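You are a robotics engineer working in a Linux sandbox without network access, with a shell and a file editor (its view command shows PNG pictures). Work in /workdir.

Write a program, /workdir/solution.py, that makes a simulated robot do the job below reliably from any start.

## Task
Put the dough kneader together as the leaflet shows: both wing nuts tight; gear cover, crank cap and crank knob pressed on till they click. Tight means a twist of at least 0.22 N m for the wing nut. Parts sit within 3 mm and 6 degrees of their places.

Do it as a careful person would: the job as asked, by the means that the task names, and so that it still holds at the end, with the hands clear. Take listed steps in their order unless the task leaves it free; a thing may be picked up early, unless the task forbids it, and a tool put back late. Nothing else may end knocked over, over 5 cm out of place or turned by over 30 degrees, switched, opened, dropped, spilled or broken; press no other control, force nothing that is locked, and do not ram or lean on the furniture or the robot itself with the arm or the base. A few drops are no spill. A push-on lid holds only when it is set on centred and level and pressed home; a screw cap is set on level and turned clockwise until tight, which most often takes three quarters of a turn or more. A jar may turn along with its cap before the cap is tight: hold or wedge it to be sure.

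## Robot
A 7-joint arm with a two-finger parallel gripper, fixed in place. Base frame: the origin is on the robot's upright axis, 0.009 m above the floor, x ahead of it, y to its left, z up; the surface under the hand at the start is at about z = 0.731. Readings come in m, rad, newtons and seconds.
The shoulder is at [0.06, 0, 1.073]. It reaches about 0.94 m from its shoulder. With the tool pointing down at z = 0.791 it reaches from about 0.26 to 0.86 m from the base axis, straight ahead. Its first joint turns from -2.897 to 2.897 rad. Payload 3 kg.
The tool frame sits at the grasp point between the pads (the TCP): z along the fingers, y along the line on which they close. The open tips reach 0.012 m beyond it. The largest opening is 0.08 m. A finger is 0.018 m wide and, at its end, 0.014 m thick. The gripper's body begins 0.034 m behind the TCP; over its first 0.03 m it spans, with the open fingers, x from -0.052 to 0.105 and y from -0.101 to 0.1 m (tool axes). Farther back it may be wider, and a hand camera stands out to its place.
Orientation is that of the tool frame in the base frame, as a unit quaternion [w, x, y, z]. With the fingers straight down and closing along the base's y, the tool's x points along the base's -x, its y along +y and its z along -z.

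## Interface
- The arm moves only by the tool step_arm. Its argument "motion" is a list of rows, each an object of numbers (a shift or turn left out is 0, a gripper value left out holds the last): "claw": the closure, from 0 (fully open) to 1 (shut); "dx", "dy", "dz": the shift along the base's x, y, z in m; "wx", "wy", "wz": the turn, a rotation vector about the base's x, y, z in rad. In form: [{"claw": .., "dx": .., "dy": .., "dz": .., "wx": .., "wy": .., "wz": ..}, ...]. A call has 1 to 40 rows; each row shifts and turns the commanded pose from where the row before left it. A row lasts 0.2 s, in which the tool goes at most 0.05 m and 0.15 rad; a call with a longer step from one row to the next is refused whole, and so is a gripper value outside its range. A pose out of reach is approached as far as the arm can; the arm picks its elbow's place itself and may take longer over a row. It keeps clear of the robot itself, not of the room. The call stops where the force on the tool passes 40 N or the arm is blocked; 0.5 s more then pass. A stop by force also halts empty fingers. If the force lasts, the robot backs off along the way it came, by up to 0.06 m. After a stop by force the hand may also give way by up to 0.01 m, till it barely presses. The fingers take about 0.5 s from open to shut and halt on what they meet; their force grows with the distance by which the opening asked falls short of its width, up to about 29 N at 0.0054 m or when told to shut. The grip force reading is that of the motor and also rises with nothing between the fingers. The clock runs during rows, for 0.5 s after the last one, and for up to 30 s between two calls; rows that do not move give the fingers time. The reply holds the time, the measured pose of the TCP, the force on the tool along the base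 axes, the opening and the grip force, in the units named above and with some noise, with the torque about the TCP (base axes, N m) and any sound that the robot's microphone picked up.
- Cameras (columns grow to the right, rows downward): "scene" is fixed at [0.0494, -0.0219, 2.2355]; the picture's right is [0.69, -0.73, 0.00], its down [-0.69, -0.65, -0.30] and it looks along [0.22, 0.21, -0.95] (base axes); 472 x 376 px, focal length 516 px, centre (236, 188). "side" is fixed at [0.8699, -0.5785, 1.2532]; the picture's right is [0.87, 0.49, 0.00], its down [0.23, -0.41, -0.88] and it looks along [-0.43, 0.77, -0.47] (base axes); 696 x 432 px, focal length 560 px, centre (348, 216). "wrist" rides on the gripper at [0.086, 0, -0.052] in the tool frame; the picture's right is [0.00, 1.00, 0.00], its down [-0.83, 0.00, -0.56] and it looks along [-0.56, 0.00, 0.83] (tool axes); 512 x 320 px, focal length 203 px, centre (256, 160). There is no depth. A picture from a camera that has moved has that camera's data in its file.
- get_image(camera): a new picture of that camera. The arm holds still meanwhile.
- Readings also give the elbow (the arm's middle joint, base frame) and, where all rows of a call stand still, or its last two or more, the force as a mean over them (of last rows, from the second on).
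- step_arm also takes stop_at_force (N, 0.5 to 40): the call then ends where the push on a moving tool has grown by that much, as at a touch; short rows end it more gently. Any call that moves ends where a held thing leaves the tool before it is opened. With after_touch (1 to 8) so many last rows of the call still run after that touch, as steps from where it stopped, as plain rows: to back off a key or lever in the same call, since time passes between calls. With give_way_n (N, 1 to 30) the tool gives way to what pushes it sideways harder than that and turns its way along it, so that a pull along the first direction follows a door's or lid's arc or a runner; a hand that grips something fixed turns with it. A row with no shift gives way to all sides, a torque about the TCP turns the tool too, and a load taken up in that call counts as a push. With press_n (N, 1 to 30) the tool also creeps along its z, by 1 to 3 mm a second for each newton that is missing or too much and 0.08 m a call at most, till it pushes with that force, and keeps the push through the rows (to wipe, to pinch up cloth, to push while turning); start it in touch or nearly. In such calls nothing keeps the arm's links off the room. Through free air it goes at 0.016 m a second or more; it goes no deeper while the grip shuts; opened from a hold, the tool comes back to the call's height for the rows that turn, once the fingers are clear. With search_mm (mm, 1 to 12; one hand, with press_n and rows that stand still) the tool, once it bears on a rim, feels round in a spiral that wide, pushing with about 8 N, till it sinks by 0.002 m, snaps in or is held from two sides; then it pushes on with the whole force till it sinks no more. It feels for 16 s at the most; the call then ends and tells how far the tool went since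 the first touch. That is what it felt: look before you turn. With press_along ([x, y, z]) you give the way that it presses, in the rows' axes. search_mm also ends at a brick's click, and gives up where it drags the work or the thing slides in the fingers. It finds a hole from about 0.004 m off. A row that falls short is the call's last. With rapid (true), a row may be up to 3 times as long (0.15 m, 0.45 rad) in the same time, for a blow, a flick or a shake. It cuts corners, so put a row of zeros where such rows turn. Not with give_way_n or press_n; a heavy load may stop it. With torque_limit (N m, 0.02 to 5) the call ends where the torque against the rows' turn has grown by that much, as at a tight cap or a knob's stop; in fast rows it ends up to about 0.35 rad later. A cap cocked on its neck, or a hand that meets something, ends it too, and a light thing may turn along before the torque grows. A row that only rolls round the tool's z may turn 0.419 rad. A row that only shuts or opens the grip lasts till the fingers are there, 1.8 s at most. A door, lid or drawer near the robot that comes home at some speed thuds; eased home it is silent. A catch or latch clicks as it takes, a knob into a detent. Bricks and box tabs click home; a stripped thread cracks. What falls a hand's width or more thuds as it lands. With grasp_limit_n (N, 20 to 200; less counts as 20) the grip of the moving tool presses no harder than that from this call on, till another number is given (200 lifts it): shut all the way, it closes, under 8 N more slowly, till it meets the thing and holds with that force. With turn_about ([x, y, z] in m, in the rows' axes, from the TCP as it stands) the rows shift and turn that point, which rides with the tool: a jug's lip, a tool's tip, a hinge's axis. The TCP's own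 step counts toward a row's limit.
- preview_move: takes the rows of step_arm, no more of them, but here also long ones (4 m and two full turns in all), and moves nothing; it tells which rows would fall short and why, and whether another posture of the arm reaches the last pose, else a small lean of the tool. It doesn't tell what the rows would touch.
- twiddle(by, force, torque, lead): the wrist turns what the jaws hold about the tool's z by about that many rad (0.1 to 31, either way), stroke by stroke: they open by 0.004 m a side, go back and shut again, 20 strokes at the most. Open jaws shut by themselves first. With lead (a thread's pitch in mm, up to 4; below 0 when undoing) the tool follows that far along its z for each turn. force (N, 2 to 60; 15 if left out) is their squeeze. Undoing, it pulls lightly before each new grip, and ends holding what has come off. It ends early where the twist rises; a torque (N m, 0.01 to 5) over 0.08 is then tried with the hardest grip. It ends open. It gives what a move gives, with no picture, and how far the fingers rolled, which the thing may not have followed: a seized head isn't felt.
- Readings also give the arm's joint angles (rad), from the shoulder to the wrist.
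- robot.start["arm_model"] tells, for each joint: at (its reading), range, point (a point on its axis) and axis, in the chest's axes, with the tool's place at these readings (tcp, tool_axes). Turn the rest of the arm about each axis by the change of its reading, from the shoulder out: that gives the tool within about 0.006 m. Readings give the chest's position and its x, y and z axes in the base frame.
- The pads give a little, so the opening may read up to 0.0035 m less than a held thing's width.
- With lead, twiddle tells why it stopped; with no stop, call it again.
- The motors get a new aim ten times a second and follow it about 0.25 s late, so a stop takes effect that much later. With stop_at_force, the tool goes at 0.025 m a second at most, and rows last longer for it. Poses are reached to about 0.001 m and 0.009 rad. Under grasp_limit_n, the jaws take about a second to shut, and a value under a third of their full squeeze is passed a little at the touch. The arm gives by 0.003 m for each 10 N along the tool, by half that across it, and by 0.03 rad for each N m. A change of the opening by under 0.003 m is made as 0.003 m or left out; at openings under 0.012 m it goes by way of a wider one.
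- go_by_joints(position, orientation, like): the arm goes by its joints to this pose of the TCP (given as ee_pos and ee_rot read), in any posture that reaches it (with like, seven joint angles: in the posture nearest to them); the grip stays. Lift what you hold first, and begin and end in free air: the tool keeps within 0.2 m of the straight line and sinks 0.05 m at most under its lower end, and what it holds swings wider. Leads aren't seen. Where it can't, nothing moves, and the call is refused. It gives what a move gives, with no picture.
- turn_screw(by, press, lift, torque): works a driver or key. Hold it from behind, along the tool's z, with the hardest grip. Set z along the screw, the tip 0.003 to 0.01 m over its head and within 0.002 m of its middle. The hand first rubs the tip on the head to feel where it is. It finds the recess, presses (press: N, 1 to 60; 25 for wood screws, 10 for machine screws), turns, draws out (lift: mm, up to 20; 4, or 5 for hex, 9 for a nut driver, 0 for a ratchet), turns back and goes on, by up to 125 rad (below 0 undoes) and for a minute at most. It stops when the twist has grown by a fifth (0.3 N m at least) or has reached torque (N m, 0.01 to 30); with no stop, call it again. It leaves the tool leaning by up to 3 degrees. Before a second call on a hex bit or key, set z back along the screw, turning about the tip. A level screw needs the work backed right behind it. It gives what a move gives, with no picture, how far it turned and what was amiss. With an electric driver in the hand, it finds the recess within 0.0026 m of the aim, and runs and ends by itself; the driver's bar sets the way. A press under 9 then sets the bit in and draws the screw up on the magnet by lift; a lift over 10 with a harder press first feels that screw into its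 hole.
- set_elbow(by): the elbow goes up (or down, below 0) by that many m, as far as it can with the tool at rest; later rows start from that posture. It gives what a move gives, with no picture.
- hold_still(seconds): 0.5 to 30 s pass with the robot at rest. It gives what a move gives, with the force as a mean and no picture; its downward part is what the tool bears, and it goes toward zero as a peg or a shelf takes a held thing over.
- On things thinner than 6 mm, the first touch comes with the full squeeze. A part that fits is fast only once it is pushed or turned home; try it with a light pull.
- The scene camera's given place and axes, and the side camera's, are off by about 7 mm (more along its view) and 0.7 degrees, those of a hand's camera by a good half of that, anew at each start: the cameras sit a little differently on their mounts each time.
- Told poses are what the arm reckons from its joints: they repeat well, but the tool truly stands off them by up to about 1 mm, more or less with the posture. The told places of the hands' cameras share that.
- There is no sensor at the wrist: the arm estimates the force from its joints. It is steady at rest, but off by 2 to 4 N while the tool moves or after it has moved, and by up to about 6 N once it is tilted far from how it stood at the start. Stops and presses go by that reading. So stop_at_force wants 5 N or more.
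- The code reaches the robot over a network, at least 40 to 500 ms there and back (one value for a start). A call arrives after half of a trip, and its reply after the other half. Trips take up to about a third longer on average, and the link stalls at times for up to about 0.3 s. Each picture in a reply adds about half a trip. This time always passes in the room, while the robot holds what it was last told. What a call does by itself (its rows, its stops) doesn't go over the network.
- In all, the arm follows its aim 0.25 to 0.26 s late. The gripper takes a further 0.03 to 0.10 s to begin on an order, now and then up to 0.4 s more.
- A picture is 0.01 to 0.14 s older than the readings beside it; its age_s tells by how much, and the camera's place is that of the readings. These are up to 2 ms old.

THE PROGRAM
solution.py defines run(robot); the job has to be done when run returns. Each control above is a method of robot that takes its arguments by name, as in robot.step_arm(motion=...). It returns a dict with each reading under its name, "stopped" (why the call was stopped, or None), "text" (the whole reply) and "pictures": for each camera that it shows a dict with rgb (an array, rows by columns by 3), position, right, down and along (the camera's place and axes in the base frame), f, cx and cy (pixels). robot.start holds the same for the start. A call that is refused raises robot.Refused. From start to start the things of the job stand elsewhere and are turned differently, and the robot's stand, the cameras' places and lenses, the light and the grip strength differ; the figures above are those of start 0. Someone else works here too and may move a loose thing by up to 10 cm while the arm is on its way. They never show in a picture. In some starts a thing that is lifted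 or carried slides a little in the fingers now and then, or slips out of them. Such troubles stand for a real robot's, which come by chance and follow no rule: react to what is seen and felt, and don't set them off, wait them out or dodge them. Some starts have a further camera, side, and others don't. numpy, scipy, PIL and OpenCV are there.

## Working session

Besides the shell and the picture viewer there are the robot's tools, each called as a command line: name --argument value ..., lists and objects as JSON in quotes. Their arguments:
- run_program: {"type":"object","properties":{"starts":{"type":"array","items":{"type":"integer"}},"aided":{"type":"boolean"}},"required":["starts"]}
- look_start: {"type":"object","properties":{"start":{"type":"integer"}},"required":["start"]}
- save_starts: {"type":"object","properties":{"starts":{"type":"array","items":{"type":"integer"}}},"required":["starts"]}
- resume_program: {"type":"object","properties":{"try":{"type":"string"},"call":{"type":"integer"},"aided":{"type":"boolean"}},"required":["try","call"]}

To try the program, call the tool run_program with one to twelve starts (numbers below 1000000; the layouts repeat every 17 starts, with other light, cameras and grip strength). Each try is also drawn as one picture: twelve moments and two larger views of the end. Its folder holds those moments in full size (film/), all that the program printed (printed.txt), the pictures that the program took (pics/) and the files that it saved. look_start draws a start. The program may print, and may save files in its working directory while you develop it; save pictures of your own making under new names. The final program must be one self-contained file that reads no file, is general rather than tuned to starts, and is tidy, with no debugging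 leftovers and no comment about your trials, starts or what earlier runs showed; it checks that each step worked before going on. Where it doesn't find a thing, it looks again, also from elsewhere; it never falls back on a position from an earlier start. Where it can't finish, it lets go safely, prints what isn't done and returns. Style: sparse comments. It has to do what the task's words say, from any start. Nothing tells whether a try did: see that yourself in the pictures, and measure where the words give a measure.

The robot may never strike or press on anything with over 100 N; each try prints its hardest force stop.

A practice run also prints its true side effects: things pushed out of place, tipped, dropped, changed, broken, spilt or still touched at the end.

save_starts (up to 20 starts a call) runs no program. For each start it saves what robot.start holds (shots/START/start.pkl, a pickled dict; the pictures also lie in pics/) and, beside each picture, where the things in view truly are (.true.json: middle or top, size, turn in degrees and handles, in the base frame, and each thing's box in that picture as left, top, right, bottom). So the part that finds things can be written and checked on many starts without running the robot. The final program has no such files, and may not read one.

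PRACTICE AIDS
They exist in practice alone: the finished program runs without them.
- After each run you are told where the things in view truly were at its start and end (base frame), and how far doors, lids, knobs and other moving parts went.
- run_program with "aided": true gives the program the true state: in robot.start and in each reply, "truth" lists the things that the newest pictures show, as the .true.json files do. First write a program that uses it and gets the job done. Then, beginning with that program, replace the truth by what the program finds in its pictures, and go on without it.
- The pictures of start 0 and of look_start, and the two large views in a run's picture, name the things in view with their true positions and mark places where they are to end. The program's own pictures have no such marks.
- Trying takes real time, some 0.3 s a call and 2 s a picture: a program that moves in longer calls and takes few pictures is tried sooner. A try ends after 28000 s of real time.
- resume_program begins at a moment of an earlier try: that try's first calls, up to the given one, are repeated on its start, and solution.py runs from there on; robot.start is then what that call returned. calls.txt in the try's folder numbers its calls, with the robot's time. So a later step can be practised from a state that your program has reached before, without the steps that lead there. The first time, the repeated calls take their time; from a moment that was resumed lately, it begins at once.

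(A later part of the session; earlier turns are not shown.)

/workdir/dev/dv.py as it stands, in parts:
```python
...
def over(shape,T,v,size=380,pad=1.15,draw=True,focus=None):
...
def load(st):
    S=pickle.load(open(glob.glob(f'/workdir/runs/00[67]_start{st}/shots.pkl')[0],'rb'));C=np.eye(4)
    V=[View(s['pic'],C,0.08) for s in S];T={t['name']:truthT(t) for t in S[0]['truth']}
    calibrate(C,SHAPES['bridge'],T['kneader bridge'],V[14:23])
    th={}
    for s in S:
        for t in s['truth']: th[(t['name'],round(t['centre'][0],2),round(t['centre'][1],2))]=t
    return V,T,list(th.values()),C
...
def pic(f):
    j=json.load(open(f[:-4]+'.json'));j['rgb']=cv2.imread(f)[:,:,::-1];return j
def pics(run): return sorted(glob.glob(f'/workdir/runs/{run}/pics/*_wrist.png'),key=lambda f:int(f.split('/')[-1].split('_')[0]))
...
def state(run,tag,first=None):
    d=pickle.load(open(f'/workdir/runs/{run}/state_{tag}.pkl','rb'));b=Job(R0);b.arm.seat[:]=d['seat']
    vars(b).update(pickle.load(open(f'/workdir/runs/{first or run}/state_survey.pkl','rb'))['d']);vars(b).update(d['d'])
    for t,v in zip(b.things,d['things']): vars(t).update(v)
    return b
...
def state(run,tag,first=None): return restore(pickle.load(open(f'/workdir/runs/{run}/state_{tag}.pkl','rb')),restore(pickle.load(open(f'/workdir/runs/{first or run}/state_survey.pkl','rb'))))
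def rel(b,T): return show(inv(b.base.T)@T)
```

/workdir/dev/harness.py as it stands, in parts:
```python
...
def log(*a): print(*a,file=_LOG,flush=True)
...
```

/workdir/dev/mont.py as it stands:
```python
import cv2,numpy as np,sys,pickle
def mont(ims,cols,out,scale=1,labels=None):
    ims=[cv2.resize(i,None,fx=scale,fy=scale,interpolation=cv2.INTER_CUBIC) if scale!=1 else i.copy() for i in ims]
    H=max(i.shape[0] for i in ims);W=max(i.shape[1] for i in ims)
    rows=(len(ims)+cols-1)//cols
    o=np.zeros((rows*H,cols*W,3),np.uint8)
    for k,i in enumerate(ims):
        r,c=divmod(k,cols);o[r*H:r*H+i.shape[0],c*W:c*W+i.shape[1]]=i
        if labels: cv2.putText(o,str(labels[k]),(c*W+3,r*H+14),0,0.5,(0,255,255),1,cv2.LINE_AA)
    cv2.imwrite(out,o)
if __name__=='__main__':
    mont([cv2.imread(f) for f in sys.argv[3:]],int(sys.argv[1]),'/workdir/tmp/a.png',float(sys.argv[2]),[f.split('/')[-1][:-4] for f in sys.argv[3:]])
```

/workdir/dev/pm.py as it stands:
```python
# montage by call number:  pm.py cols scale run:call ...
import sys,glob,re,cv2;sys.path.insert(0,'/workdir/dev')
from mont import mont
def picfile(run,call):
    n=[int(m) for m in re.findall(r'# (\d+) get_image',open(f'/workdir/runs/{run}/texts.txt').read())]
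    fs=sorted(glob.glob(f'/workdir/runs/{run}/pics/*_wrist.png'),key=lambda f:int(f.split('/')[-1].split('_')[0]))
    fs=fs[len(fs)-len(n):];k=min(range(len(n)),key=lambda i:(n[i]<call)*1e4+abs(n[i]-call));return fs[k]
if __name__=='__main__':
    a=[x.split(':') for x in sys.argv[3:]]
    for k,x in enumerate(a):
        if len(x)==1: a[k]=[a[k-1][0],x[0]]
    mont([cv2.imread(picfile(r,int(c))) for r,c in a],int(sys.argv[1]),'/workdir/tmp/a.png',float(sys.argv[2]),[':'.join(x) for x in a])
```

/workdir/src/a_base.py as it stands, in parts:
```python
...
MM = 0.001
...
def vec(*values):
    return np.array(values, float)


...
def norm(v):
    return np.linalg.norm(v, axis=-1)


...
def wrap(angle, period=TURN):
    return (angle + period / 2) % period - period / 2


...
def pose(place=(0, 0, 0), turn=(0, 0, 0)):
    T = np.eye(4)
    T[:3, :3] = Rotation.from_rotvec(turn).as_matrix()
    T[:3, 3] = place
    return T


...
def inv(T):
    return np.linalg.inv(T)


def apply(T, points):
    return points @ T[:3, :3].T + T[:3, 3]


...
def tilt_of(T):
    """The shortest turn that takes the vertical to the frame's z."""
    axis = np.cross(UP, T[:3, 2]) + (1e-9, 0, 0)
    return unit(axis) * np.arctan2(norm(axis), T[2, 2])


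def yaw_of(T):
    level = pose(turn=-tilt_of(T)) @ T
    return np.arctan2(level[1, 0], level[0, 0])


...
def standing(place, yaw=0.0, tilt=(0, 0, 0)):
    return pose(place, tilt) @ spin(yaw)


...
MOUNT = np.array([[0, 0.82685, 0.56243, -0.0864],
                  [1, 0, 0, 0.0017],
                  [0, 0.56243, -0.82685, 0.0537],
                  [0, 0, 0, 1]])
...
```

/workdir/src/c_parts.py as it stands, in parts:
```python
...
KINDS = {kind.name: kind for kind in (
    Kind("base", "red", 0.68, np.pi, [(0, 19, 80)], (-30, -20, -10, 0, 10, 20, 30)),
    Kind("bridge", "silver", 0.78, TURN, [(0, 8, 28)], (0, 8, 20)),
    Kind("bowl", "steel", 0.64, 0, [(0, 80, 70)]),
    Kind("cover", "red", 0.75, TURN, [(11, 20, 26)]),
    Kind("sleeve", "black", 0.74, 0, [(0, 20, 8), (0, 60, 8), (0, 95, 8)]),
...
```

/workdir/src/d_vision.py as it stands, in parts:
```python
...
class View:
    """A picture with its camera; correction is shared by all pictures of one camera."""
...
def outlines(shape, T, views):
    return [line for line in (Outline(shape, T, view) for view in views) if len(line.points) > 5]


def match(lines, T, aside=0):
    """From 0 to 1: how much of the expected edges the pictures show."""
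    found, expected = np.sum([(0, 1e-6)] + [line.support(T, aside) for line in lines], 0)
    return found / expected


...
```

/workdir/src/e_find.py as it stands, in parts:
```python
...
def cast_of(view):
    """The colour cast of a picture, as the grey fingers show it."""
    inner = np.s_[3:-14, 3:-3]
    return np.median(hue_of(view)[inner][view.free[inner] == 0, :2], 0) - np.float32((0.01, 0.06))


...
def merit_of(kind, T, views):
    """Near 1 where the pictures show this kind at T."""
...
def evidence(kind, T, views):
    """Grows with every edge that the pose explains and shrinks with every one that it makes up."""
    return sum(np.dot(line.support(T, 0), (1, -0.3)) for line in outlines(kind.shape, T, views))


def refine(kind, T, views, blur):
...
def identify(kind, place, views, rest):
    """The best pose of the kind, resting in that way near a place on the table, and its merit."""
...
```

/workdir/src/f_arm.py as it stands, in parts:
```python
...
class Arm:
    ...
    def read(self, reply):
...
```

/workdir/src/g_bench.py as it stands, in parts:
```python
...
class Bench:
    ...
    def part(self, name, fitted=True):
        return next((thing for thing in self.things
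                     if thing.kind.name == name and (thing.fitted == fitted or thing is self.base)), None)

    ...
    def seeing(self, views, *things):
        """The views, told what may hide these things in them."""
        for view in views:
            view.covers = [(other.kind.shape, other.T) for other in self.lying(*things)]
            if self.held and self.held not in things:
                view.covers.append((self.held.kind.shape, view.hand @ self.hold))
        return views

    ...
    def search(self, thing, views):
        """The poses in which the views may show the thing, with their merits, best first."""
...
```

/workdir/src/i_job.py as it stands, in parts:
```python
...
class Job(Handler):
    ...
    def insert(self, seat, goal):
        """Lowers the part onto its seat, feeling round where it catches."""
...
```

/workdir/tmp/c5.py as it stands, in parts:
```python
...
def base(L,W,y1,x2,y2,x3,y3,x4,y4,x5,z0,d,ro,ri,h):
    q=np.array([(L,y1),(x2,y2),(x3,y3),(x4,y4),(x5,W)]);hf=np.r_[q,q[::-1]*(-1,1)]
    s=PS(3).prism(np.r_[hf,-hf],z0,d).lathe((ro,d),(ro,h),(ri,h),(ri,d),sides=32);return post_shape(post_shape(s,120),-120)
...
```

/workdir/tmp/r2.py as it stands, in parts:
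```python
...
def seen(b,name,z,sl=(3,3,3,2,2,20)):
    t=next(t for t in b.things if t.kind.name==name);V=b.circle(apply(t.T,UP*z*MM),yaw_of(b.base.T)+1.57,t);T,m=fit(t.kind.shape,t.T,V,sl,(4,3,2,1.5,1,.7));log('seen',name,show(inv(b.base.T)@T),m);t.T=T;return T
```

```bash
cd /workdir; cat > tmp/drift.py <<'E'
import glob,re,pickle,numpy as np
np.set_printoptions(precision=1,suppress=True,linewidth=220)
for f in sorted(glob.glob('runs/0[45]*/log.txt'))[-34:]:
    t=open(f).read()
    z=[float(m.split()[2]) for m in re.findall(r'review base \[([^\]]*)\]',t)]
    if len(z)<15: continue
    print(f[5:-8],np.cumsum(z)[:34])
E
python3 tmp/drift.py; sed -n '/^def fit/,/^def [a-z]*(/p' src/d_vision.py; sed -n '/^def calibrate/,$p' src/d_vision.py
```

```text
042_start104 [-0.4 -0.2  0.   0.1 -0.   0.1  0.  -0.1  0.  -0.2 -0.2  0.1 -0.1  0.2  0.2  0.1  0.  -0.1 -0.2 -0.3 -0.2 -0.4 -0.4 -0.3 -0.3 -0.5 -0.7 -0.8 -0.7 -0.3 -0.1 -0.6 -0.9 -0.5]
042_start105 [-0.1  0.4  0.   0.2  0.  -0.  -0.2 -0.2  0.1  0.4  0.1 -0.1 -0.2 -0.2 -0.2 -0.9 -0.4 -0.5 -0.4 -0.3 -0.3 -0.1 -0.3 -1.  -1.4 -0.7 -1.  -0.7 -0.4 -0.3 -0.8 -1.  -0.4 -0.5]
042_start106 [-0.2  0.1  0.4  0.2  0.1  0.1  0.   0.2  0.4  0.4  0.4  0.2  0.2  0.3  0.  -0.4 -0.  -0.   0.   0.1 -0.1 -0.2 -0.  -0.4 -0.7 -0.8 -0.5 -0.2 -0.2 -0.9 -1.5 -1.7 -1.9 -1.9]
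042_start107 [-0.4 -1.  -0.3  0.1 -0.1 -0.3 -0.3 -0.3 -0.1  0.3 -0.  -0.1 -0.3 -0.5 -0.3 -0.5 -0.7 -0.6 -1.4 -0.2  0.3  0.3 -0.8  0.1 -0.8 -1.4 -0.9 -0.8 -1.1 -1.4 -1.8 -2.2 -2.4 -2.5]
042_start108 [-0.   0.4  0.2  0.4  0.6  0.3  0.1  0.2  0.4  0.3  0.4  0.4  0.2  0.2  0.4  0.3  0.3 -0.4 -0.3 -0.2 -0.3 -0.4 -0.6 -1.  -1.1 -0.7 -0.5 -0.4 -0.3 -0.7 -1.  -0.5 -0.3 -0.6]
042_start109 [-0.3 -0.4 -0.1 -0.1 -0.1 -0.  -0.1 -0.5 -0.1 -0.  -0.2 -0.  -0.3 -0.3 -0.6 -0.3 -0.1 -0.5 -1.1 -0.3 -0.  -0.  -0.3  0.  -0.3 -0.6 -0.4 -0.4 -0.6 -0.7 -1.  -1.2 -1.2 -1.1]
042_start110 [-0.2  0.1  0.3  0.2  0.2  0.1  0.1  0.1  0.3  0.3  0.   0.2  0.1  0.1  0.   0.1 -0.1 -0.5 -0.2 -0.2 -0.3 -0.5 -0.4 -0.8 -0.9 -0.8 -0.9 -0.9 -0.9 -0.8 -0.7 -0.7 -0.7 -0.6]
042_start111 [-0.   0.2  0.3  0.3  0.6  0.7  0.6  0.7  0.3  0.2  0.1  0.6  0.8  0.8  0.8  1.  -0.3  0.6 -0.2 -0.7 -0.8 -0.8 -0.6 -0.4 -0.3 -0.4 -0.5 -0.3 -0.5 -0.5 -0.5 -0.5 -0.7 -1. ]
042_start112 [-0.1  0.   0.2 -0.4 -0.1 -0.1  0.1  0.2 -0.1 -0.  -0.2  0.1  0.2  0.4  0.1  0.1 -0.2 -0.3 -0.4 -0.3 -0.4 -0.4 -0.5 -0.3 -0.3 -0.5 -0.8 -0.7 -0.6 -0.5 -0.3 -0.3 -0.3 -0.2]
042_start113 [-0.2  0.2  0.1  0.  -0.4 -0.4 -0.5 -0.5 -0.1  0.  -0.5 -0.4 -0.4 -0.2 -0.5 -0.6 -0.5 -1.  -0.3 -0.3 -0.3 -0.6 -0.9 -1.3 -0.7 -1.2 -1.5 -1.2 -1.1 -1.  -0.9 -1.2 -1.4 -1.1]
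042_start99 [-0.1  0.5  0.1  0.4  0.3  0.2  0.1  0.1  0.3  0.6  0.1  0.   0.   0.   0.1 -0.4 -0.1 -0.4 -0.1 -0.1  0.1  0.1  0.1 -0.5 -0.9 -1.1 -1.3 -0.7 -0.4 -0.8 -1.1 -0.8 -0.5 -1. ]
044_start116 [-0.2 -0.   0.1 -0.   0.3  0.4  0.5  0.4  0.1  0.1  0.6  0.3  0.4  0.5  0.7  0.5  0.5  0.5  0.5  0.5]
044_start117 [-0.5 -0.5 -0.2 -0.4 -0.2 -0.4 -0.2 -0.2 -0.1 -0.2 -0.4 -0.1 -0.3 -0.2 -0.2 -0.5 -0.5 -0.9 -0.8 -0.7 -0.7 -0.8 -0.8 -0.7 -0.8 -0.9 -0.6 -0.7 -0.7 -0.7 -0.9 -1.3 -1.2 -1.1]
044_start118 [-0.1 -0.1  0.3 -0.   0.1  0.1  0.1  0.1  0.2  0.1  0.3  0.2  0.1  0.1  0.3 -0.4 -0.1 -0.8 -0.3 -0.5 -0.6 -0.5 -0.6 -0.7 -0.9 -1.1 -1.3 -0.9 -0.7 -0.9 -1.1 -0.8 -0.7 -0.8]
051_start116 [ 0.1  0.4  0.   0.2 -0.4 -0.6 -0.3 -0.6  0.1  0.5 -0.6 -0.4 -0.7 -0.5 -0.7 -0.6 -0.8 -1.  -0.9 -0.4  0.   0.2  0.3  0.1  0.4 -0.5 -1.1 -1.3 -1.7 -0.8 -0.5 -0.9 -1.2 -0.7]
051_start126 [-0.4 -0.9 -0.3 -0.2 -0.4 -0.2 -0.1 -0.1 -0.3 -0.4 -0.2 -0.4 -0.1 -0.2 -0.2 -0.3 -0.2 -0.3 -1.  -1.  -1.2 -1.1 -1.1 -1.1 -1.4 -1.4 -1.5 -1.2 -0.9 -0.9 -1.2 -1.  -0.8 -0.6]
051_start127 [-0.2 -0.4  0.1  0.  -0.   0.1  0.1  0.1  0.1  0.2  0.   0.2  0.3  0.3  0.1 -0.  -0.  -0.1 -0.6 -0.6 -0.6 -0.6 -0.5 -0.6 -0.7 -0.9 -0.8 -0.9 -0.9 -0.9 -0.8 -0.9 -1.  -0.8]
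051_start128 [ 0.   0.3  0.2  0.2  0.1  0.3  0.   0.1  0.3  0.5  0.2  0.2  0.   0.2  0.1 -0.2 -0.1 -0.3 -0.3 -0.5 -0.3 -0.4 -0.4 -0.6 -0.8 -0.6 -0.6 -0.5 -0.8 -0.9 -1.1 -0.7 -0.7 -0.8]
051_start129 [-0.1  0.1  0.2  0.2  0.2  0.1  0.3 -0.1  0.2  0.2  0.1  0.1  0.1  0.1 -0.1  0.2  0.1 -0.2 -0.2 -0.2 -0.5 -0.5 -0.6 -0.5 -0.5 -0.8 -0.6 -0.5 -0.7 -0.9 -0.9 -1.  -1.  -1. ]
051_start130 [-0.3  0.4  0.4  0.  -0.2 -0.1 -0.4  0.  -0.2  0.2 -0.1  0.   0.3  0.3 -0.  -0.2 -0.2 -0.8 -0.2  0.   0.2 -0.2 -0.  -0.5 -0.9 -0.9 -0.9 -0.9 -0.9 -1.2 -1.5 -1.2 -0.7 -1.3]
051_start131 [-0.4 -0.3 -0.4 -0.2 -0.1 -0.1 -0.  -0.4 -0.  -0.3 -0.2 -0.2 -0.2 -0.3 -0.3 -0.  -0.2 -0.8 -0.6 -0.8 -0.6 -1.  -0.8 -1.1 -1.3 -1.  -1.1 -1.1 -1.2 -1.4 -1.6 -1.4 -1.3 -1.4]
051_start132 [-0.3 -0.   0.   0.  -0.  -0.1  0.  -0.1  0.2  0.1 -0.  -0.1  0.3  0.2 -0.1 -0.7 -0.1 -0.1 -0.4 -0.6 -0.5 -0.7 -0.9 -1.1 -1.2 -1.2 -1.2 -1.2 -1.4 -1.4]
051_start133 [ 0.4  0.5  0.7  0.8  0.6  0.6  0.7  0.6  0.6  0.6  0.6  0.7  0.6  0.6  0.6  0.8  0.7  0.5  0.3  0.3  0.1 -0.   0.3 -0.  -0.4 -0.4 -0.4 -0.3 -0.4 -0.7 -0.9 -0.5 -0.4 -0.7]
051_start134 [-0.1 -1.   0.3  0.1  0.5  0.4  0.4  0.3  0.3  0.1  0.3  0.4  0.3  0.5  0.3  0.2  0.3 -0.5 -0.6 -0.4 -0.3 -0.3 -0.5 -0.5 -0.6 -0.4 -0.3 -0.2 -0.1 -0.6 -0.6 -0.5 -0.2 -0.5]
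051_start135 [-0.2 -0.3 -0.2 -0.2 -0.1 -0.1 -0.2 -0.2 -0.1 -0.1  0.1  0.   0.1 -0.   0.1 -0.1 -0.2 -0.9 -0.3 -0.2 -0.2 -0.4 -0.2 -0.6 -1.1 -0.7 -0.4 -0.4 -0.6 -1.1 -1.4 -1.3 -1.4 -1.7]
051_start136 [-0.1 -0.2  0.1 -0.2  0.   0.   0.   0.1  0.4  0.5  0.1 -0.  -0.1  0.  -0.2 -0.2 -0.1 -0.3 -0.1 -0.4 -0.2 -0.3 -0.3 -0.7 -1.1 -0.6 -0.5 -0.6 -0.6 -1.  -1.2 -0.9 -0.8 -1.1]
056_start140 [-0.3 -0.4 -0.2 -0.4 -0.3 -0.3 -0.2 -0.2  0.1  0.1 -0.1 -0.2 -0.2 -0.1 -0.  -0.2 -0.5 -0.6 -0.5 -0.4 -0.3 -0.9 -0.5 -1.  -1.4 -0.9 -0.6 -0.8 -0.9 -1.2 -1.4 -1.4 -1.1 -1.2]
056_start143 [-0.2 -0.1 -0.  -0.2  0.2  0.  -0.   0.1  0.1  0.   0.1  0.2  0.1  0.2  0.2 -0.1 -0.2  0.  -0.5 -0.5 -0.7 -0.9 -0.6 -0.6 -0.8 -0.5 -0.5 -0.6 -0.6 -0.6 -0.8 -0.7 -0.8 -0.9]
056_start24 [-0.2 -0.4 -0.  -0.1 -0.  -0.3 -0.1 -0.1  0.   0.1 -0.   0.  -0.2 -0.4  0.  -0.3 -0.2 -0.5 -0.4 -0.5 -0.4 -0.7 -0.3 -0.8 -1.  -0.8 -0.7 -0.7 -0.6 -0.8 -0.9 -0.7 -0.6 -1.1]
056_start58 [-0.7 -0.5 -0.4  0.3 -0.1 -0.4 -0.4 -0.6 -0.2 -0.4 -0.6 -0.5 -0.3 -0.3 -0.6 -0.9 -0.5 -1.1 -0.7 -0.7 -0.5 -1.1 -0.8 -1.7 -2.2 -2.8 -3.2 -3.7 -3.7 -4.  -4.2 -4.5 -4.6 -4.8]
def fit(shape, T, views, slack, sigmas=(2.5, 1.5, 1.0, 0.7), about=None):
    """Moves T till the edges agree. slack is the doubt (mm, degrees) along the axes of the frame about."""
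    pivot = np.eye(4) if about is None else inv(T) @ about
    carry = np.kron(np.eye(2), pivot[:3, :3])
    carry[:3, 3:] = np.cross(pivot[:3, 3], pivot[:3, :3].T).T
    prior = 1 / (vec(*slack) * np.repeat((MM, np.pi / 180), 3) + 1e-7) ** 2
    first, lines = T @ pivot, []
    for stage, sigma in enumerate(sigmas):
        if stage % 2 == 0:
            lines = outlines(shape, T, views)
        for line in lines:
            line.search(T, 2.5 * sigma)
        for _ in range(4):
            drift = inv(first) @ T @ pivot
            H, g = np.diag(prior), -prior * np.r_[drift[:3, 3], turn_of(drift)]
            for line in lines:
                J, _, gap, weight = line.pull(T, sigma)
                J, weight = J @ carry, weight * 0.2 / sigma ** 2
                H, g = H + (J.T * weight) @ J / 1.5, g + J.T @ (weight * gap)
            step = np.linalg.solve(H, g)
            T = T @ pivot @ pose(step[:3], step[3:]) @ inv(pivot)
    return T, match(lines, T)


def calibrate(correction, shape, T, views):
def calibrate(correction, shape, T, views):
    """Fits the camera's seat, in place, to a level thing and the pads of the open fingers; gives the thing's pose."""
    for sigma in (8, 5, 3, 2.5, 2, 1.5, 1, 0.7, 0.7):
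        prior = sigma ** 2 * np.r_[1, 1, 1, 1e9, 1e9, 1, np.full(3, 2e5), np.full(3, 1e5)]
        pads = {Outline(PADS, view.hand, view.with_fingers()): view.hand for view in views if sigma <= 2}
        lines = outlines(shape, T, views) + list(pads)
        for line in lines:
            line.search(pads.get(line, T), 2.5 * sigma)
        for _ in range(5):
            H, g = np.diag(prior), -prior * np.r_[np.zeros(6), correction[:3, 3], turn_of(correction)]
            for line in lines:
                own, seat, gap, weight = line.pull(pads.get(line, T), sigma)
                J = np.c_[own * (line not in pads), seat]
                H, g = H + (J.T * weight) @ J, g + J.T @ (weight * gap)
            steps = 1.5 * np.linalg.solve(H, g).reshape(2, 2, 3)
            T, correction[:] = T @ pose(*steps[0]), correction @ pose(*steps[1])
    return standing(T[:3, 3], yaw_of(T))
```

```bash
cd /workdir; cat dev/dv.py; grep -n "STEP 18" runs/056_start140/log.txt; sed -n '/STEP 18/,$p' runs/056_start140/log.txt | cut -c1-190 | head -70; ls tmp/*.py -t | head
```

```text
import os;os.environ['OMP_NUM_THREADS']='1';os.environ['OPENBLAS_NUM_THREADS']='1'
import sys,glob,pickle,time;sys.path.insert(0,'/workdir/dev')
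from mont import mont
for f in sorted(glob.glob('/workdir/src/*.py')): exec(compile(open(f).read(),f,'exec'))
np.set_printoptions(precision=2,suppress=True,linewidth=200)
def show(T): return f"{T[:3,3]*1000} yaw {np.degrees(yaw_of(T)):.1f} tilt {np.degrees(norm(tilt_of(T))):.1f}"
def over(shape,T,v,size=380,pad=1.15,draw=True,focus=None):
    uv=v.project(apply(T,shape.cloud if focus is None else focus));c=(uv.min(0)+uv.max(0))/2;h=max((uv.max(0)-uv.min(0)).max()/2*pad,8);k=size/2/h
    M=np.array([[-k,0,size/2+k*c[0]],[0,-k,size/2+k*c[1]]])
    im=cv2.warpAffine(v.rgb[:,:,::-1].copy(),M,(size,size),flags=cv2.INTER_CUBIC)
    if draw:
        o=Outline(shape,T,v)
        for p in v.project(apply(T,o.points)):
            q=M@[*p,1];cv2.circle(im,(int(q[0]*16),int(q[1]*16)),12,(255,0,255),-1,cv2.LINE_AA,4)
    return im
def truthT(t): return standing(vec(*t['centre'][:2],t['foot_top_z'][0]),np.radians(t['yaw']))
STARTS=[0,1,2,3,4,5,6,7,8,9,10,11,12,13,15,16]
def load(st):
    S=pickle.load(open(glob.glob(f'/workdir/runs/00[67]_start{st}/shots.pkl')[0],'rb'));C=np.eye(4)
    V=[View(s['pic'],C,0.08) for s in S];T={t['name']:truthT(t) for t in S[0]['truth']}
    calibrate(C,SHAPES['bridge'],T['kneader bridge'],V[14:23])
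    th={}
    for s in S:
        for t in s['truth']: th[(t['name'],round(t['centre'][0],2),round(t['centre'][1],2))]=t
    return V,T,list(th.values()),C
NAMES={'dough blade':'blade','post washer':'washer','steel pinion':'pinion','water dripper':'dripper','gear cover':'cover','brass bush':'bush','large gear':'gear','breaker rod':'rod','drive shaft':'shaft','pillar sleeve':'sleeve','kneader base':'base','kneader crank':'crank','kneader bowl':'bowl','kneader bridge':'bridge','wing nut':'nut','crank knob':'knob','crank cap':'cap'}
def truth_parts(th):
    out=[]
    for t in th:
        n=NAMES[t['name']];c=SHAPES[n].cloud;m=(c.min(0)+c.max(0))/2;T=truthT(t)@shift(-m[0],-m[1])
        if not any(a==n and norm(T[:3,3]-b[:3,3])<.01 for a,b,_ in out): out.append((n,T,t))
    return out
import json
cv2.setNumThreads(1)
def pic(f):
    j=json.load(open(f[:-4]+'.json'));j['rgb']=cv2.imread(f)[:,:,::-1];return j
def pics(run): return sorted(glob.glob(f'/workdir/runs/{run}/pics/*_wrist.png'),key=lambda f:int(f.split('/')[-1].split('_')[0]))
from pm import picfile
def log(*a): print(*a)
class R0: start=dict(pictures=dict(wrist=pic('/workdir/start0/pics/000_wrist.png')),ee_pos=[.4,.2,1.05],ee_rot=[0,0,1,0],ft_force=[0,0,0],ft_torque=[0,0,0],grip_width=.08,elbow=[.06,0,2],**{'joint angles':[0]*7})
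def state(run,tag,first=None):
    d=pickle.load(open(f'/workdir/runs/{run}/state_{tag}.pkl','rb'));b=Job(R0);b.arm.seat[:]=d['seat']
    vars(b).update(pickle.load(open(f'/workdir/runs/{first or run}/state_survey.pkl','rb'))['d']);vars(b).update(d['d'])
    for t,v in zip(b.things,d['things']): vars(t).update(v)
    return b
import re
def survey_views(run):
    C=np.eye(4);fs=[f for f in pics(run) if not f.endswith('/000_wrist.png')][:18];V=[View(pic(f),C,0.08) for f in fs]
    v=[float(x) for x in re.findall(r'-?\d+\.?\d*',open(f'/workdir/runs/{run}/log.txt').readline())]
    f=bearing(vec(*v[:3])/1000)-np.pi/2
    return V,calibrate(C,SHAPES['base'],standing(vec(*v[:3])/1000,f+wrap(np.radians(v[3])-f,np.pi)),V),C
def restore(d,b=None):
    b=b or Job(R0);b.arm.seat[:]=d['seat'];vars(b).update(d['d'])
    if 'ground' in d: b.ground=Ground(np.eye(4));vars(b.ground).update(d['ground'])
    for t,v in zip(b.things,d['things']): vars(t).update(v)
    return b
def stock(st): return restore(pickle.load(open(f'/workdir/tmp/stock{st}.pkl','rb')))
def state(run,tag,first=None): return restore(pickle.load(open(f'/workdir/runs/{run}/state_{tag}.pkl','rb')),restore(pickle.load(open(f'/workdir/runs/{first or run}/state_survey.pkl','rb'))))
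def rel(b,T): return show(inv(b.base.T)@T)
439:STEP 18 cap None
STEP 18 cap None
  review base [0.2  0.32 0.08] yaw -0.2 tilt [0. 0.] 0.90
  review bridge [  0.29   0.62 124.66] yaw 0.1 tilt [ 0. -0.]
  review crank [ 33.17  -0.19 171.35] yaw 0.4 tilt [0.1 6. ] 1.08
  closeup cap [-0.16 -0.12  0.1 ] yaw -13.0 tilt [-0.  0.] 1.08
  grasp cap 2.0 [  0.  -0. -14.] yaw -0.0 tilt [0. 0.] cost 0.0 roll 0.86 lean 0 w 18 True
  in place cap [-0.06  0.08 -0.09] yaw -0.0 tilt [ 0. -0.] 1.16
  closed 10.0 0.0168 [-0.8 -0.4 -0.6] [ 0.13 -0.42  0.13] yaw -0.1 tilt [ 0.  -0.2]
   track [ 0.18 -0.03 -0.23] yaw -0.0 tilt [0.  0.1] [0.74 0.74 0.74 0.37 0.74 0.74] 0.0168
   SOUND 932 heard: thud
TROUBLE the part slipped out of the fingers heard: thud | stopped in row 6: the held thing left the tool; the commanded pose is now the measured one
  review base [-0.08 -0.08  0.23] yaw 0.0 tilt [0. 0.] 0.89
  review bridge [  0.18   0.31 124.66] yaw 0.2 tilt [ 0. -0.]
  review crank [ 33.09  -0.06 171.  ] yaw 0.4 tilt [0.2 6.1] 1.07
  searched cap [('[ -5.53 243.48   4.79] yaw 74.3 tilt [0. 0.]', '0.97')]
  closeup cap [-0.5   0.48  0.63] yaw 42.2 tilt [ 0. -0.] 0.83
  rescan cap [ -9.43 246.49   9.38] yaw 134.1 tilt [64.6 62.7] 0.87 [0.83 0.83 0.87 0.67 0.64]
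  grasp cap 15.5 [  5.04   0.   -10.7 ] yaw 0.0 tilt [  0.  -66.4] cost 0.0 roll 0.87 lean 22 w 18 False
   tight [ 6.38  0.   15.8 ] yaw 0.0 tilt [ 0. -0.]
  in place cap [-0.06 -0.13 -0.03] yaw 0.0 tilt [ 0. -0.] 1.14
  closed 10.0 0.0171 [-0.4  1.3 -1. ] [-0.1  -0.32 -0.18] yaw 0.1 tilt [0.2 0. ]
   track [0.02 0.   0.73] yaw 0.0 tilt [-0.  -1.6] [0.86 0.86 0.86 0.19 0.86 0.86] 0.0171
  spot [-22.97 219.95  11.79] yaw 179.6 tilt [ 0.1 16.5] 3.7 hand lean 52
   tight [-23.52   0.    18.66] yaw -0.0 tilt [ 0. -0.]
  closeup cap [ 3.06 -2.34 -3.2 ] yaw -24.5 tilt [-1.4 16.3] 1.09
  rescan cap [-26.87 222.01   1.39] yaw 59.5 tilt [ 0. -0.] 1.09 [1.09 1.09 0.67 0.65 0.92]
  grasp cap 1.0 [  0.  -0. -14.] yaw -58.3 tilt [0. 0.] cost 0.0 roll 0.56 lean 0 w 18 True
  in place cap [ 0.13 -0.3  -0.09] yaw 0.0 tilt [ 0. -0.] 1.20
  closed 10.0 0.0171 [ 0.4  0.2 -0.8] [ 0.3   0.33 -0.11] yaw -0.3 tilt [0. 0.]
   track [ 0.17 -0.02 -0.37] yaw 0.0 tilt [-0.  -0.7] [0.82 0.82 0.82 0.45 0.82 0.82] 0.0171
   SOUND 982 heard: thud
TROUBLE the part slipped out of the fingers heard: thud | stopped in row 11: the held thing left the tool; the commanded pose is now the measured one
  review base [-0.14  0.05 -0.04] yaw -0.0 tilt [0. 0.] 0.90
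  review bridge [  0.29   0.5  124.66] yaw 0.1 tilt [ 0. -0.]
  review crank [ 33.32  -0.19 171.21] yaw 0.4 tilt [0.2 5.9] 1.07
  searched cap [('[-129.08  281.34   12.35] yaw -51.4 tilt [-124.   -73.1]', '0.97'), ('[-131.75  284.89    5.47] yaw 66.3 tilt [24.4 20.1]', '0.79')]
  closeup cap [ 0.17  1.02 -1.59] yaw -15.7 tilt [ 13.1 -10.8] 0.78
  rescan cap [-131.12  283.06    5.02] yaw 61.4 tilt [9.1 7.8] 0.89 [0.78 0.89 0.86 0.75 0.7 ]
  grasp cap 1.8 [  0.   0. -14.] yaw -75.0 tilt [0. 0.] cost 0.0 roll 0.74 lean 14 w 18 True
  in place cap [ 0.39 -0.03 -0.06] yaw -0.0 tilt [ 0. -0.] 0.92
  closed 10.0 0.0168 [-0.8  1.8  0.6] [-0.36  0.06  0.27] yaw -0.1 tilt [ 0.1 -0.1]
   track [ 0.05 -0.06  1.2 ] yaw -0.0 tilt [ 0.  -0.5] [0.42 0.43 0.42 0.26 0.43 0.43] 0.0168
   track [ 0.06 -0.06  0.86] yaw -0.0 tilt [ 0.  -0.9] [0.51 0.5  0.5  0.4  0.51 0.27] 0.0168
  in place bridge [-0.23 -0.58  0.06] yaw 0.2 tilt [ 0. -0.] 1.12
   track [ -0.09   0.4  -10.49] yaw -0.0 tilt [0.1 0.3] [0.56 0.56 0.55 0.62 0.53 0.52] 0.0115
  settled [-0.2  -0.1   8.77] yaw -0.1 tilt [-0.  0.] [0. 0. 0.]
  lower 0 [ 0.57 -0.24  0.17] yaw -0.1 tilt [-0.1 -0. ] [-0.9  0.8  4.2] 
   track [ -0.21   0.83 -11.1 ] yaw -0.0 tilt [0.3 1.1] [0.53 0.53 0.61 0.43 0.63 0.63] 0.0115
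  press 12 [ 1.26 -0.73 -0.64] yaw -0.1 tilt [-0.9  0.1] [-1.2  2.  11. ] 
  press 18 [ 1.56  0.03 -0.65] yaw -0.1 tilt [-1.  -0.1] [-0.7  0.1 16.2] 
  press 24 [ 2.43 -0.48 -0.85] yaw -0.1 tilt [-1.  -0.1] [-1.6  2.2 24. ] 
  press 30 [ 2.99 -0.52 -1.35] yaw -0.1 tilt [-1.  -0.3] [-0.8  0.9 31.1] 
   SOUND 1029 heard: thud
   SOUND 1030 heard: thud
  thumb 16 [ 1.7   0.08 -9.16] yaw 0.1 tilt [-0.2 -0.2] [-1.3  1.4 15.9] 
  thumb 24 [ 1.79  0.03 -9.16] yaw 0.1 tilt [-0.2 -0.4] [-3.8  1.2 24.1] 
  thumb 30 [ 2.03  0.24 -9.26] yaw 0.1 tilt [-0.  -0.6] [-4.8  0.7 30.6] 
  thumb 30 [ 1.97  0.15 -9.16] yaw 0.1 tilt [-0.  -0.6] [-4.8  0.7 30.6] 
  review base [-0.05 -0.13  0.12] yaw -0.0 tilt [0. 0.] 0.90
  review bridge [  0.24   0.49 124.66] yaw 0.2 tilt [ 0. -0.]
  review cap [ 34.56  -0.67 178.35] yaw 89.8 tilt [-12.3   9.8] 0.25
  PLACED cap [ 1.26 -0.06 -5.41] 15.719975286977048 0.25120905027600515
TROUBLE the cap does not sit right 
  review base [ 0.11 -0.03  0.05] yaw -0.0 tilt [0. 0.] 0.90
  review bridge [  0.21   0.5  124.66] yaw 0.2 tilt [ 0. -0.]
  review crank [ 33.18   0.16 170.51] yaw 0.3 tilt [0.6 5.5] 1.10
  closeup cap [ 1.48  1.62 -0.63] yaw -0.2 tilt [ 0. -0.] 0.31
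  rescan cap [ 31.89  -2.43 179.81] yaw 44.1 tilt [  87.6 -116.1] 0.67 [0.31 0.38 0.31 0.67 0.24]
  closeup cap [ 1.37  2.97 -5.87] yaw 3.0 tilt [-0. -0.] 0.37
  rescan cap [ 36.08  -3.43 173.82] yaw 60.3 tilt [-6.8 -3.7] 0.49 [0.37 0.49 0.26 0.28 0.39]
tmp/drift.py
tmp/res.py
tmp/seq.py
tmp/g10.py
tmp/inl.py
tmp/short.py
tmp/flow.py
tmp/pad3.py
tmp/pad2.py
tmp/pad.py
```

```bash
cd /workdir; cat tmp/seq.py; cat dev/pm.py; sed -n '1,/^def fit/p' src/d_vision.py; cat > tmp/c140.py <<'E'
import sys;sys.path.insert(0,'dev')
from dv import *
run='056_start140';b=state(run,17)
fs=pics(run)
V=[View(pic(fs[k]),b.arm.seat,0.08) for k in (324,325,326)]
for v in V: v.cast=cast_of(v)
th=b.part('cap',False);kind=th.kind
b.seeing(V,th)
place=apply(b.base.T,vec(-.130,.282,0))
ims=[]
for rest in kind.rests:
    T,m=identify(kind,place,V,rest)
    print(np.degrees(norm(tilt_of(rest))),rel(b,T),'%.2f'%m,'%.1f'%evidence(kind,T,V),'bottom %.1f'%((apply(T,kind.shape.cloud)[:,2].min()-b.table)*1000))
    ims+=[over(kind.shape,T,v,280,1.6) for v in V]
cv2.imwrite('tmp/w.png',np.vstack([np.hstack(ims[k::3]) for k in range(3)]))
E
python3 tmp/c140.py
```

```text
import sys;sys.path.insert(0,'/workdir/dev')
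from dv import *
run=sys.argv[1];fs=pics(run);ks=eval(sys.argv[2]);T=[]
for k in ks:
    im=cv2.imread(fs[k]);cv2.putText(im,str(k),(3,18),0,0.6,(0,255,255),2);T.append(im)
T+=[T[0]*0]*(-len(T)%3)
cv2.imwrite('/workdir/tmp/'+(sys.argv[3] if len(sys.argv)>3 else 'w')+'.png',np.vstack([np.hstack(T[i:i+3]) for i in range(0,len(T),3)]))
# montage by call number:  pm.py cols scale run:call ...
import sys,glob,re,cv2;sys.path.insert(0,'/workdir/dev')
from mont import mont
def picfile(run,call):
    n=[int(m) for m in re.findall(r'# (\d+) get_image',open(f'/workdir/runs/{run}/texts.txt').read())]
    fs=sorted(glob.glob(f'/workdir/runs/{run}/pics/*_wrist.png'),key=lambda f:int(f.split('/')[-1].split('_')[0]))
    fs=fs[len(fs)-len(n):];k=min(range(len(n)),key=lambda i:(n[i]<call)*1e4+abs(n[i]-call));return fs[k]
if __name__=='__main__':
    a=[x.split(':') for x in sys.argv[3:]]
    for k,x in enumerate(a):
        if len(x)==1: a[k]=[a[k-1][0],x[0]]
    mont([cv2.imread(picfile(r,int(c))) for r,c in a],int(sys.argv[1]),'/workdir/tmp/a.png',float(sys.argv[2]),[':'.join(x) for x in a])
# ---------------------------------------------------------------- pictures and fitting

SLOPE_UNIT = np.float32(1 / 32)


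def box_corners(low, high):
    return np.array([(x, y, z) for x in (low[0], high[0]) for y in (low[1], high[1]) for z in (low[2], high[2])])


def finger_boxes(opening):
    """Boxes (hand frame) round the pads and fingers."""
    half = opening / 2 / MM
    one = [((-9.5, half - 0.5, -12), (9.5, half + 14.5, 9)), ((-10.5, half + 2, 9), (10.5, half + 21, 20)),
           ((-11, half, 20), (11, half + 27, 45))]
    other = [((a[0], -b[1], a[2]), (b[0], -a[1], b[2])) for a, b in one]
    return np.array(one + other) * MM


def sample(image, uv):
    flat = uv.reshape(-1, 1, 2) if uv.ndim == 2 else uv
    values = cv2.remap(image, flat.astype(np.float32), None, cv2.INTER_LINEAR)
    return values[:, 0] if uv.ndim == 2 else values


class View:
    """A picture with its camera; correction is shared by all pictures of one camera."""

    def __init__(self, picture, correction, opening=None):
        axes = np.c_[picture["right"], picture["down"], picture["along"]]
        self.told = pose(picture["position"], Rotation.from_matrix(axes).as_rotvec())
        self.hand = self.told @ inv(MOUNT)
        self.correction, self.cast, self.f = correction, (0, 0), picture["f"]
        self.centre = vec(picture["cx"], picture["cy"]) - 0.5
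        self.rgb = np.ascontiguousarray(picture["rgb"], np.uint8)
        self.free = np.zeros(self.rgb.shape[:2], np.uint8)
        self.free[3:-3, 3:-3] = 255
        self.covers, self.tints, self._shadows = [], {}, {}
        r, g, b = cv2.split(self.rgb.astype(np.float32))
        image = cv2.GaussianBlur(cv2.merge([(r + g + b) / 3, (r - g) * 0.7, ((r + g) / 2 - b) * 0.6]), (0, 0), 0.6)
        self.slopes = [cv2.Scharr(image, cv2.CV_32F, 1 - k, k).astype(np.int16) for k in (0, 1)]
        if opening is not None:
            self.free[-14:] = 0
            for low, high in finger_boxes(opening):
                uv = self.project(apply(self.hand, box_corners(low - 0.7 * MM, high + 0.7 * MM)))
                cv2.fillConvexPoly(self.free, cv2.convexHull(np.round(uv).astype(np.int32)), 0)

    @property
    def camera(self):
        return self.told @ self.correction

    def with_fingers(self):
        view = copy.copy(self)
        view.free = np.full_like(self.free, 255)
        return view

    def unexplained(self):
        """The free pixels that show no known thing."""
        mask = self.free.copy()
        for shape, T in self.covers:
            if T.tobytes() not in self._shadows:
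                self._shadows[T.tobytes()] = np.flatnonzero(cv2.dilate(silhouette(self, [(shape, T)]), np.ones((3, 3))))
            mask.flat[self._shadows[T.tobytes()]] = 0
        return mask

    def project(self, points):
        local = apply(inv(self.camera), points)
        return local[..., :2] / np.maximum(local[..., 2:], 0.005) * self.f + self.centre


class Outline:
    """The edges of a shape that one view shows."""
    WEAK = 2.5

    def __init__(self, shape, T, view, most=2000):
        self.view = view
        eye = view.camera[:3, 3]
        points, tangents = shape.edges(apply(inv(T), eye), most)
        world = apply(T, points)
        keep = sample(view.free, view.project(world)) == 255 if len(points) else np.zeros(0, bool)
        for other, place in view.covers:
            if keep.any():
                keep[keep] = ~other.hides(apply(inv(place), world[keep]), apply(inv(place), eye))
        self.points, self.tangents, self.share = points[keep], tangents[keep], keep.sum() / max(len(keep), 1)

    def draw(self, T):
        uv = self.view.project(apply(T, self.points))
        way = self.view.project(apply(T, self.points + self.tangents * 1e-4)) - uv
        length = norm(way)
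        return uv, unit(way)[:, ::-1] * (1, -1), length / max(length.max(), 1e-9)

    def strength(self, uv, normals):
        """Gradient across the edge, and from 0 to 1 how much it looks like one."""
        gx, gy = (sample(slope, uv) * SLOPE_UNIT for slope in self.view.slopes)
        nx, ny = normals[..., :1].astype(np.float32), normals[..., 1:].astype(np.float32)
        across, along = ((gx * nx + gy * ny) ** 2).sum(-1), ((gy * nx - gx * ny) ** 2).sum(-1)
        return np.sqrt(across), across / (across + 4 * along + self.WEAK ** 2)

    def support(self, T, aside):
        uv, normals, weight = self.draw(T)
        return (self.strength(uv + aside, normals)[1] * weight).sum(), weight.sum()

    def search(self, T, reach):
        self.uv, self.normals, self.weight = self.draw(T)
        steps = np.arange(-np.ceil(reach) - 1, np.ceil(reach) + 1.5)
        slope, quality = self.strength(self.uv[:, None] + steps[:, None] * self.normals[:, None], self.normals[:, None])
        before, here, after = slope[:, :-2], slope[:, 1:-1], slope[:, 2:]
        peak = (here > before) & (here >= after)
        self.offsets = steps[1:-1] + peak * 0.5 * (after - before) / np.maximum(2 * here - before - after, 1e-6)
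        self.quality = quality[:, 1:-1] * peak

    def pull(self, T, sigma):
        """Jacobians for the shape's and the camera's twist, residuals and weights."""
        relative = inv(self.view.camera) @ T
        local = apply(relative, self.points)
        flat = local[:, :2] / local[:, 2:]
        moved = ((flat * self.view.f + self.view.centre - self.uv) * self.normals).sum(1)
        gaps = self.offsets - moved[:, None]
        votes = self.quality * np.exp(-0.5 * (gaps / sigma) ** 2)
        total = votes.sum(1) + 1e-9
        grade = np.c_[self.normals, -(self.normals * flat).sum(1)] * self.view.f / local[:, 2:]
        own = grade @ relative[:3, :3]
        return (np.c_[own, np.cross(self.points, own)], -np.c_[grade, np.cross(local, grade)],
                (votes * gaps).sum(1) / total, self.weight * total / (total + 0.25))


def outlines(shape, T, views):
    return [line for line in (Outline(shape, T, view) for view in views) if len(line.points) > 5]


def match(lines, T, aside=0):
    """From 0 to 1: how much of the expected edges the pictures show."""
    found, expected = np.sum([(0, 1e-6)] + [line.support(T, aside) for line in lines], 0)
    return found / expected


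def fit(shape, T, views, slack, sigmas=(2.5, 1.5, 1.0, 0.7), about=None):
5.7295779513082324e-08 [-129.26  283.03    5.71] yaw 50.1 tilt 0.0 0.86 189.6 bottom 5.7
89.99999999999999 [-133.78  282.23    9.32] yaw 170.8 tilt 85.1 0.86 180.6 bottom 0.4
130.05286296743265 [-129.08  285.65   14.05] yaw 88.7 tilt 149.1 0.74 146.6 bottom 0.7
179.99999994270422 [-130.87  282.49   13.44] yaw -4.1 tilt 164.7 0.76 153.8 bottom 0.3
```

View /workdir/tmp/w.png

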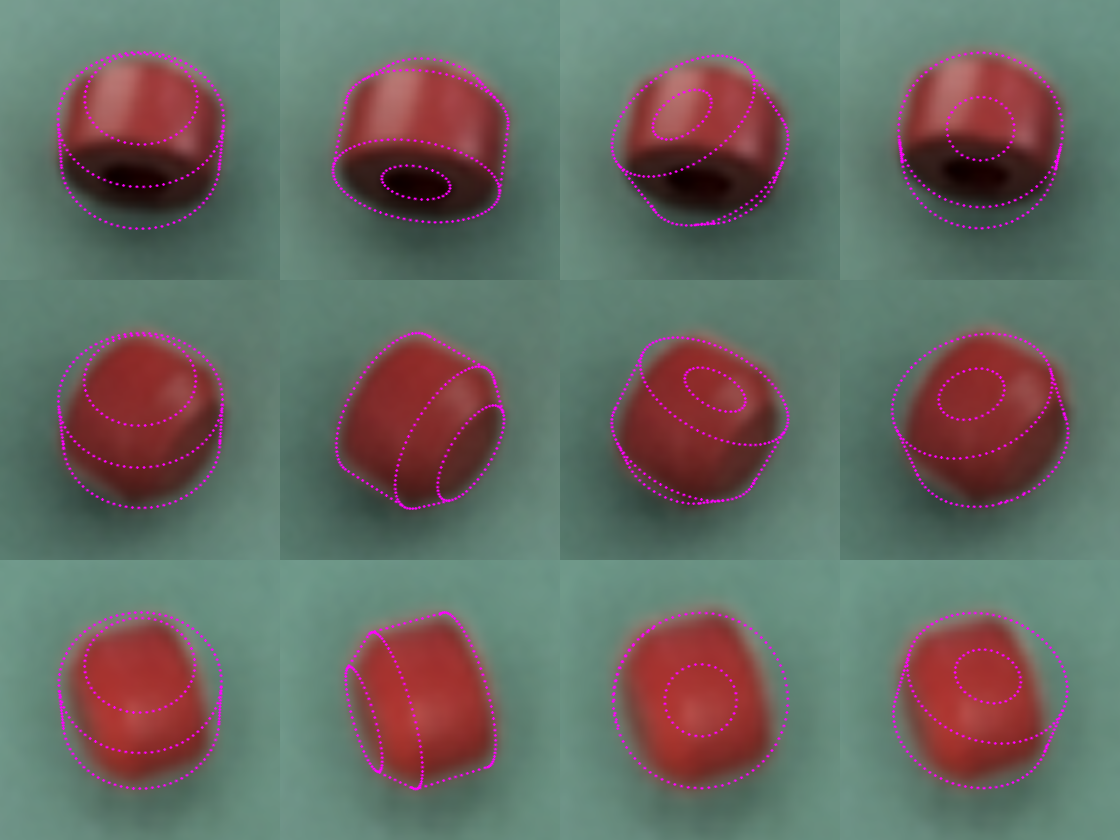

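```bash
cd /workdir; nproc; grep -c rescan runs/0[3-5]*/log.txt | awk -F: '{s+=$2} END{print s}'; sed -n '/^def standing/,/^def [a-z]*(/p;/^def tilt_of/,/^def /p' src/a_base.py; cat > tmp/ev.py <<'E'
import sys;sys.path.insert(0,'dev')
from dv import *
from multiprocessing import Pool
def log(*a): pass
def ev2(kind,T,views):
    f=e=0
    for line in outlines(kind.shape,T,views):
        line.search(T,1)
        f+=(line.quality*np.exp(-line.offsets**2)).max(1)@line.weight;e+=line.weight.sum()
    return f,e
def job(run):
    out=[]
    try: b=state(run,'survey')
    except Exception as e: return out
    fs=pics(run);H=[]
    for f in fs:
        j=json.load(open(f[:-4]+'.json'));axes=np.c_[j["right"], j["down"], j["along"]]
        H.append((pose(j["position"], Rotation.from_matrix(axes).as_rotvec())@inv(MOUNT)))
    H=np.array(H);lo=0;seen=set()
    lines=open(f'runs/{run}/log.txt').read().split('\n')
    for n,l in enumerate(lines):
        m=re.match(r'== state (\S+) call \d+ pic (\d+)',l)
        if m:
            b=state(run,m[1]);lo=int(m[2])
        if not l.startswith('  rescan'): continue
        hi=next((int(m[1]) for x in lines[n:] if (m:=re.match(r'== state \S+ call \d+ pic (\d+)',x))),len(fs)-1)
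        name=l.split()[1];v=[float(x) for x in re.findall(r'-?\d+\.?\d*',l)]
        if v[6]<0.72 or name in('base','bowl','bridge'): continue
        kind=KINDS[name];T=b.base.T@standing(vec(*v[:3])/1000,np.radians(v[3]),np.radians([v[4],v[5],0]));mid=apply(T,kind.middle)
        best=(0,None,None)
        for k in range(lo,min(hi,len(fs)-2)):
            if (norm(H[k:k+3,:2,3]-mid[:2])<0.03).all() and all(abs(wrap(yaw_of(H[k+i])-yaw_of(H[k+i+1])))>1 for i in (0,1)) and norm(H[k,:2,3]-H[k+2,:2,3])<0.002:
                V=[View(pic(f),b.arm.seat,0.08) for f in fs[k:k+3]]
                for w in V: w.cast=cast_of(w)
                m=merit_of(kind,T,V)
                if m>best[0]: best=(m,k,V)
        if best[0]<0.6 or best[1] in seen: continue
        _,k,V=best;seen.add(k)
        place=vec(*mid[:2],max(b.table,apply(T,kind.shape.cloud)[:,2].min()-8*MM))
        tries=[refine(kind,T,V,6)]+[identify(kind,place,V,r) for r in kind.rests]
        out.append((run,k,name,b.arm.seat.copy(),[(T,m,evidence(kind,T,V),ev2(kind,T,V)) for T,m in tries]))
    return out
runs=[f.split('/')[1] for f in sorted(glob.glob('runs/0[3-5]*/state_survey.pkl'))]
R=sum(Pool(os.cpu_count()).map(job,runs,1),[])
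pickle.dump(R,open('tmp/ev.pkl','wb'));print(len(R))
E
time timeout 560 python3 tmp/ev.py
```

```text
2
507
def tilt_of(T):
    """The shortest turn that takes the vertical to the frame's z."""
    axis = np.cross(UP, T[:3, 2]) + (1e-9, 0, 0)
    return unit(axis) * np.arctan2(norm(axis), T[2, 2])


def yaw_of(T):
def standing(place, yaw=0.0, tilt=(0, 0, 0)):
    return pose(place, tilt) @ spin(yaw)


# A "hand" frame is the tool frame turned over: z up the fingers, x away from the camera.
FLIP = pose(turn=(0, np.pi, 0))
SHOULDER = vec(0.06, 0, 1.073)
MOUNT = np.array([[0, 0.82685, 0.56243, -0.0864],
                  [1, 0, 0, 0.0017],
                  [0, 0.56243, -0.82685, 0.0537],
                  [0, 0, 0, 1]])


def bearing(place):
255
real	7m49.911s
user	14m48.708s
sys	0m4.443s
```

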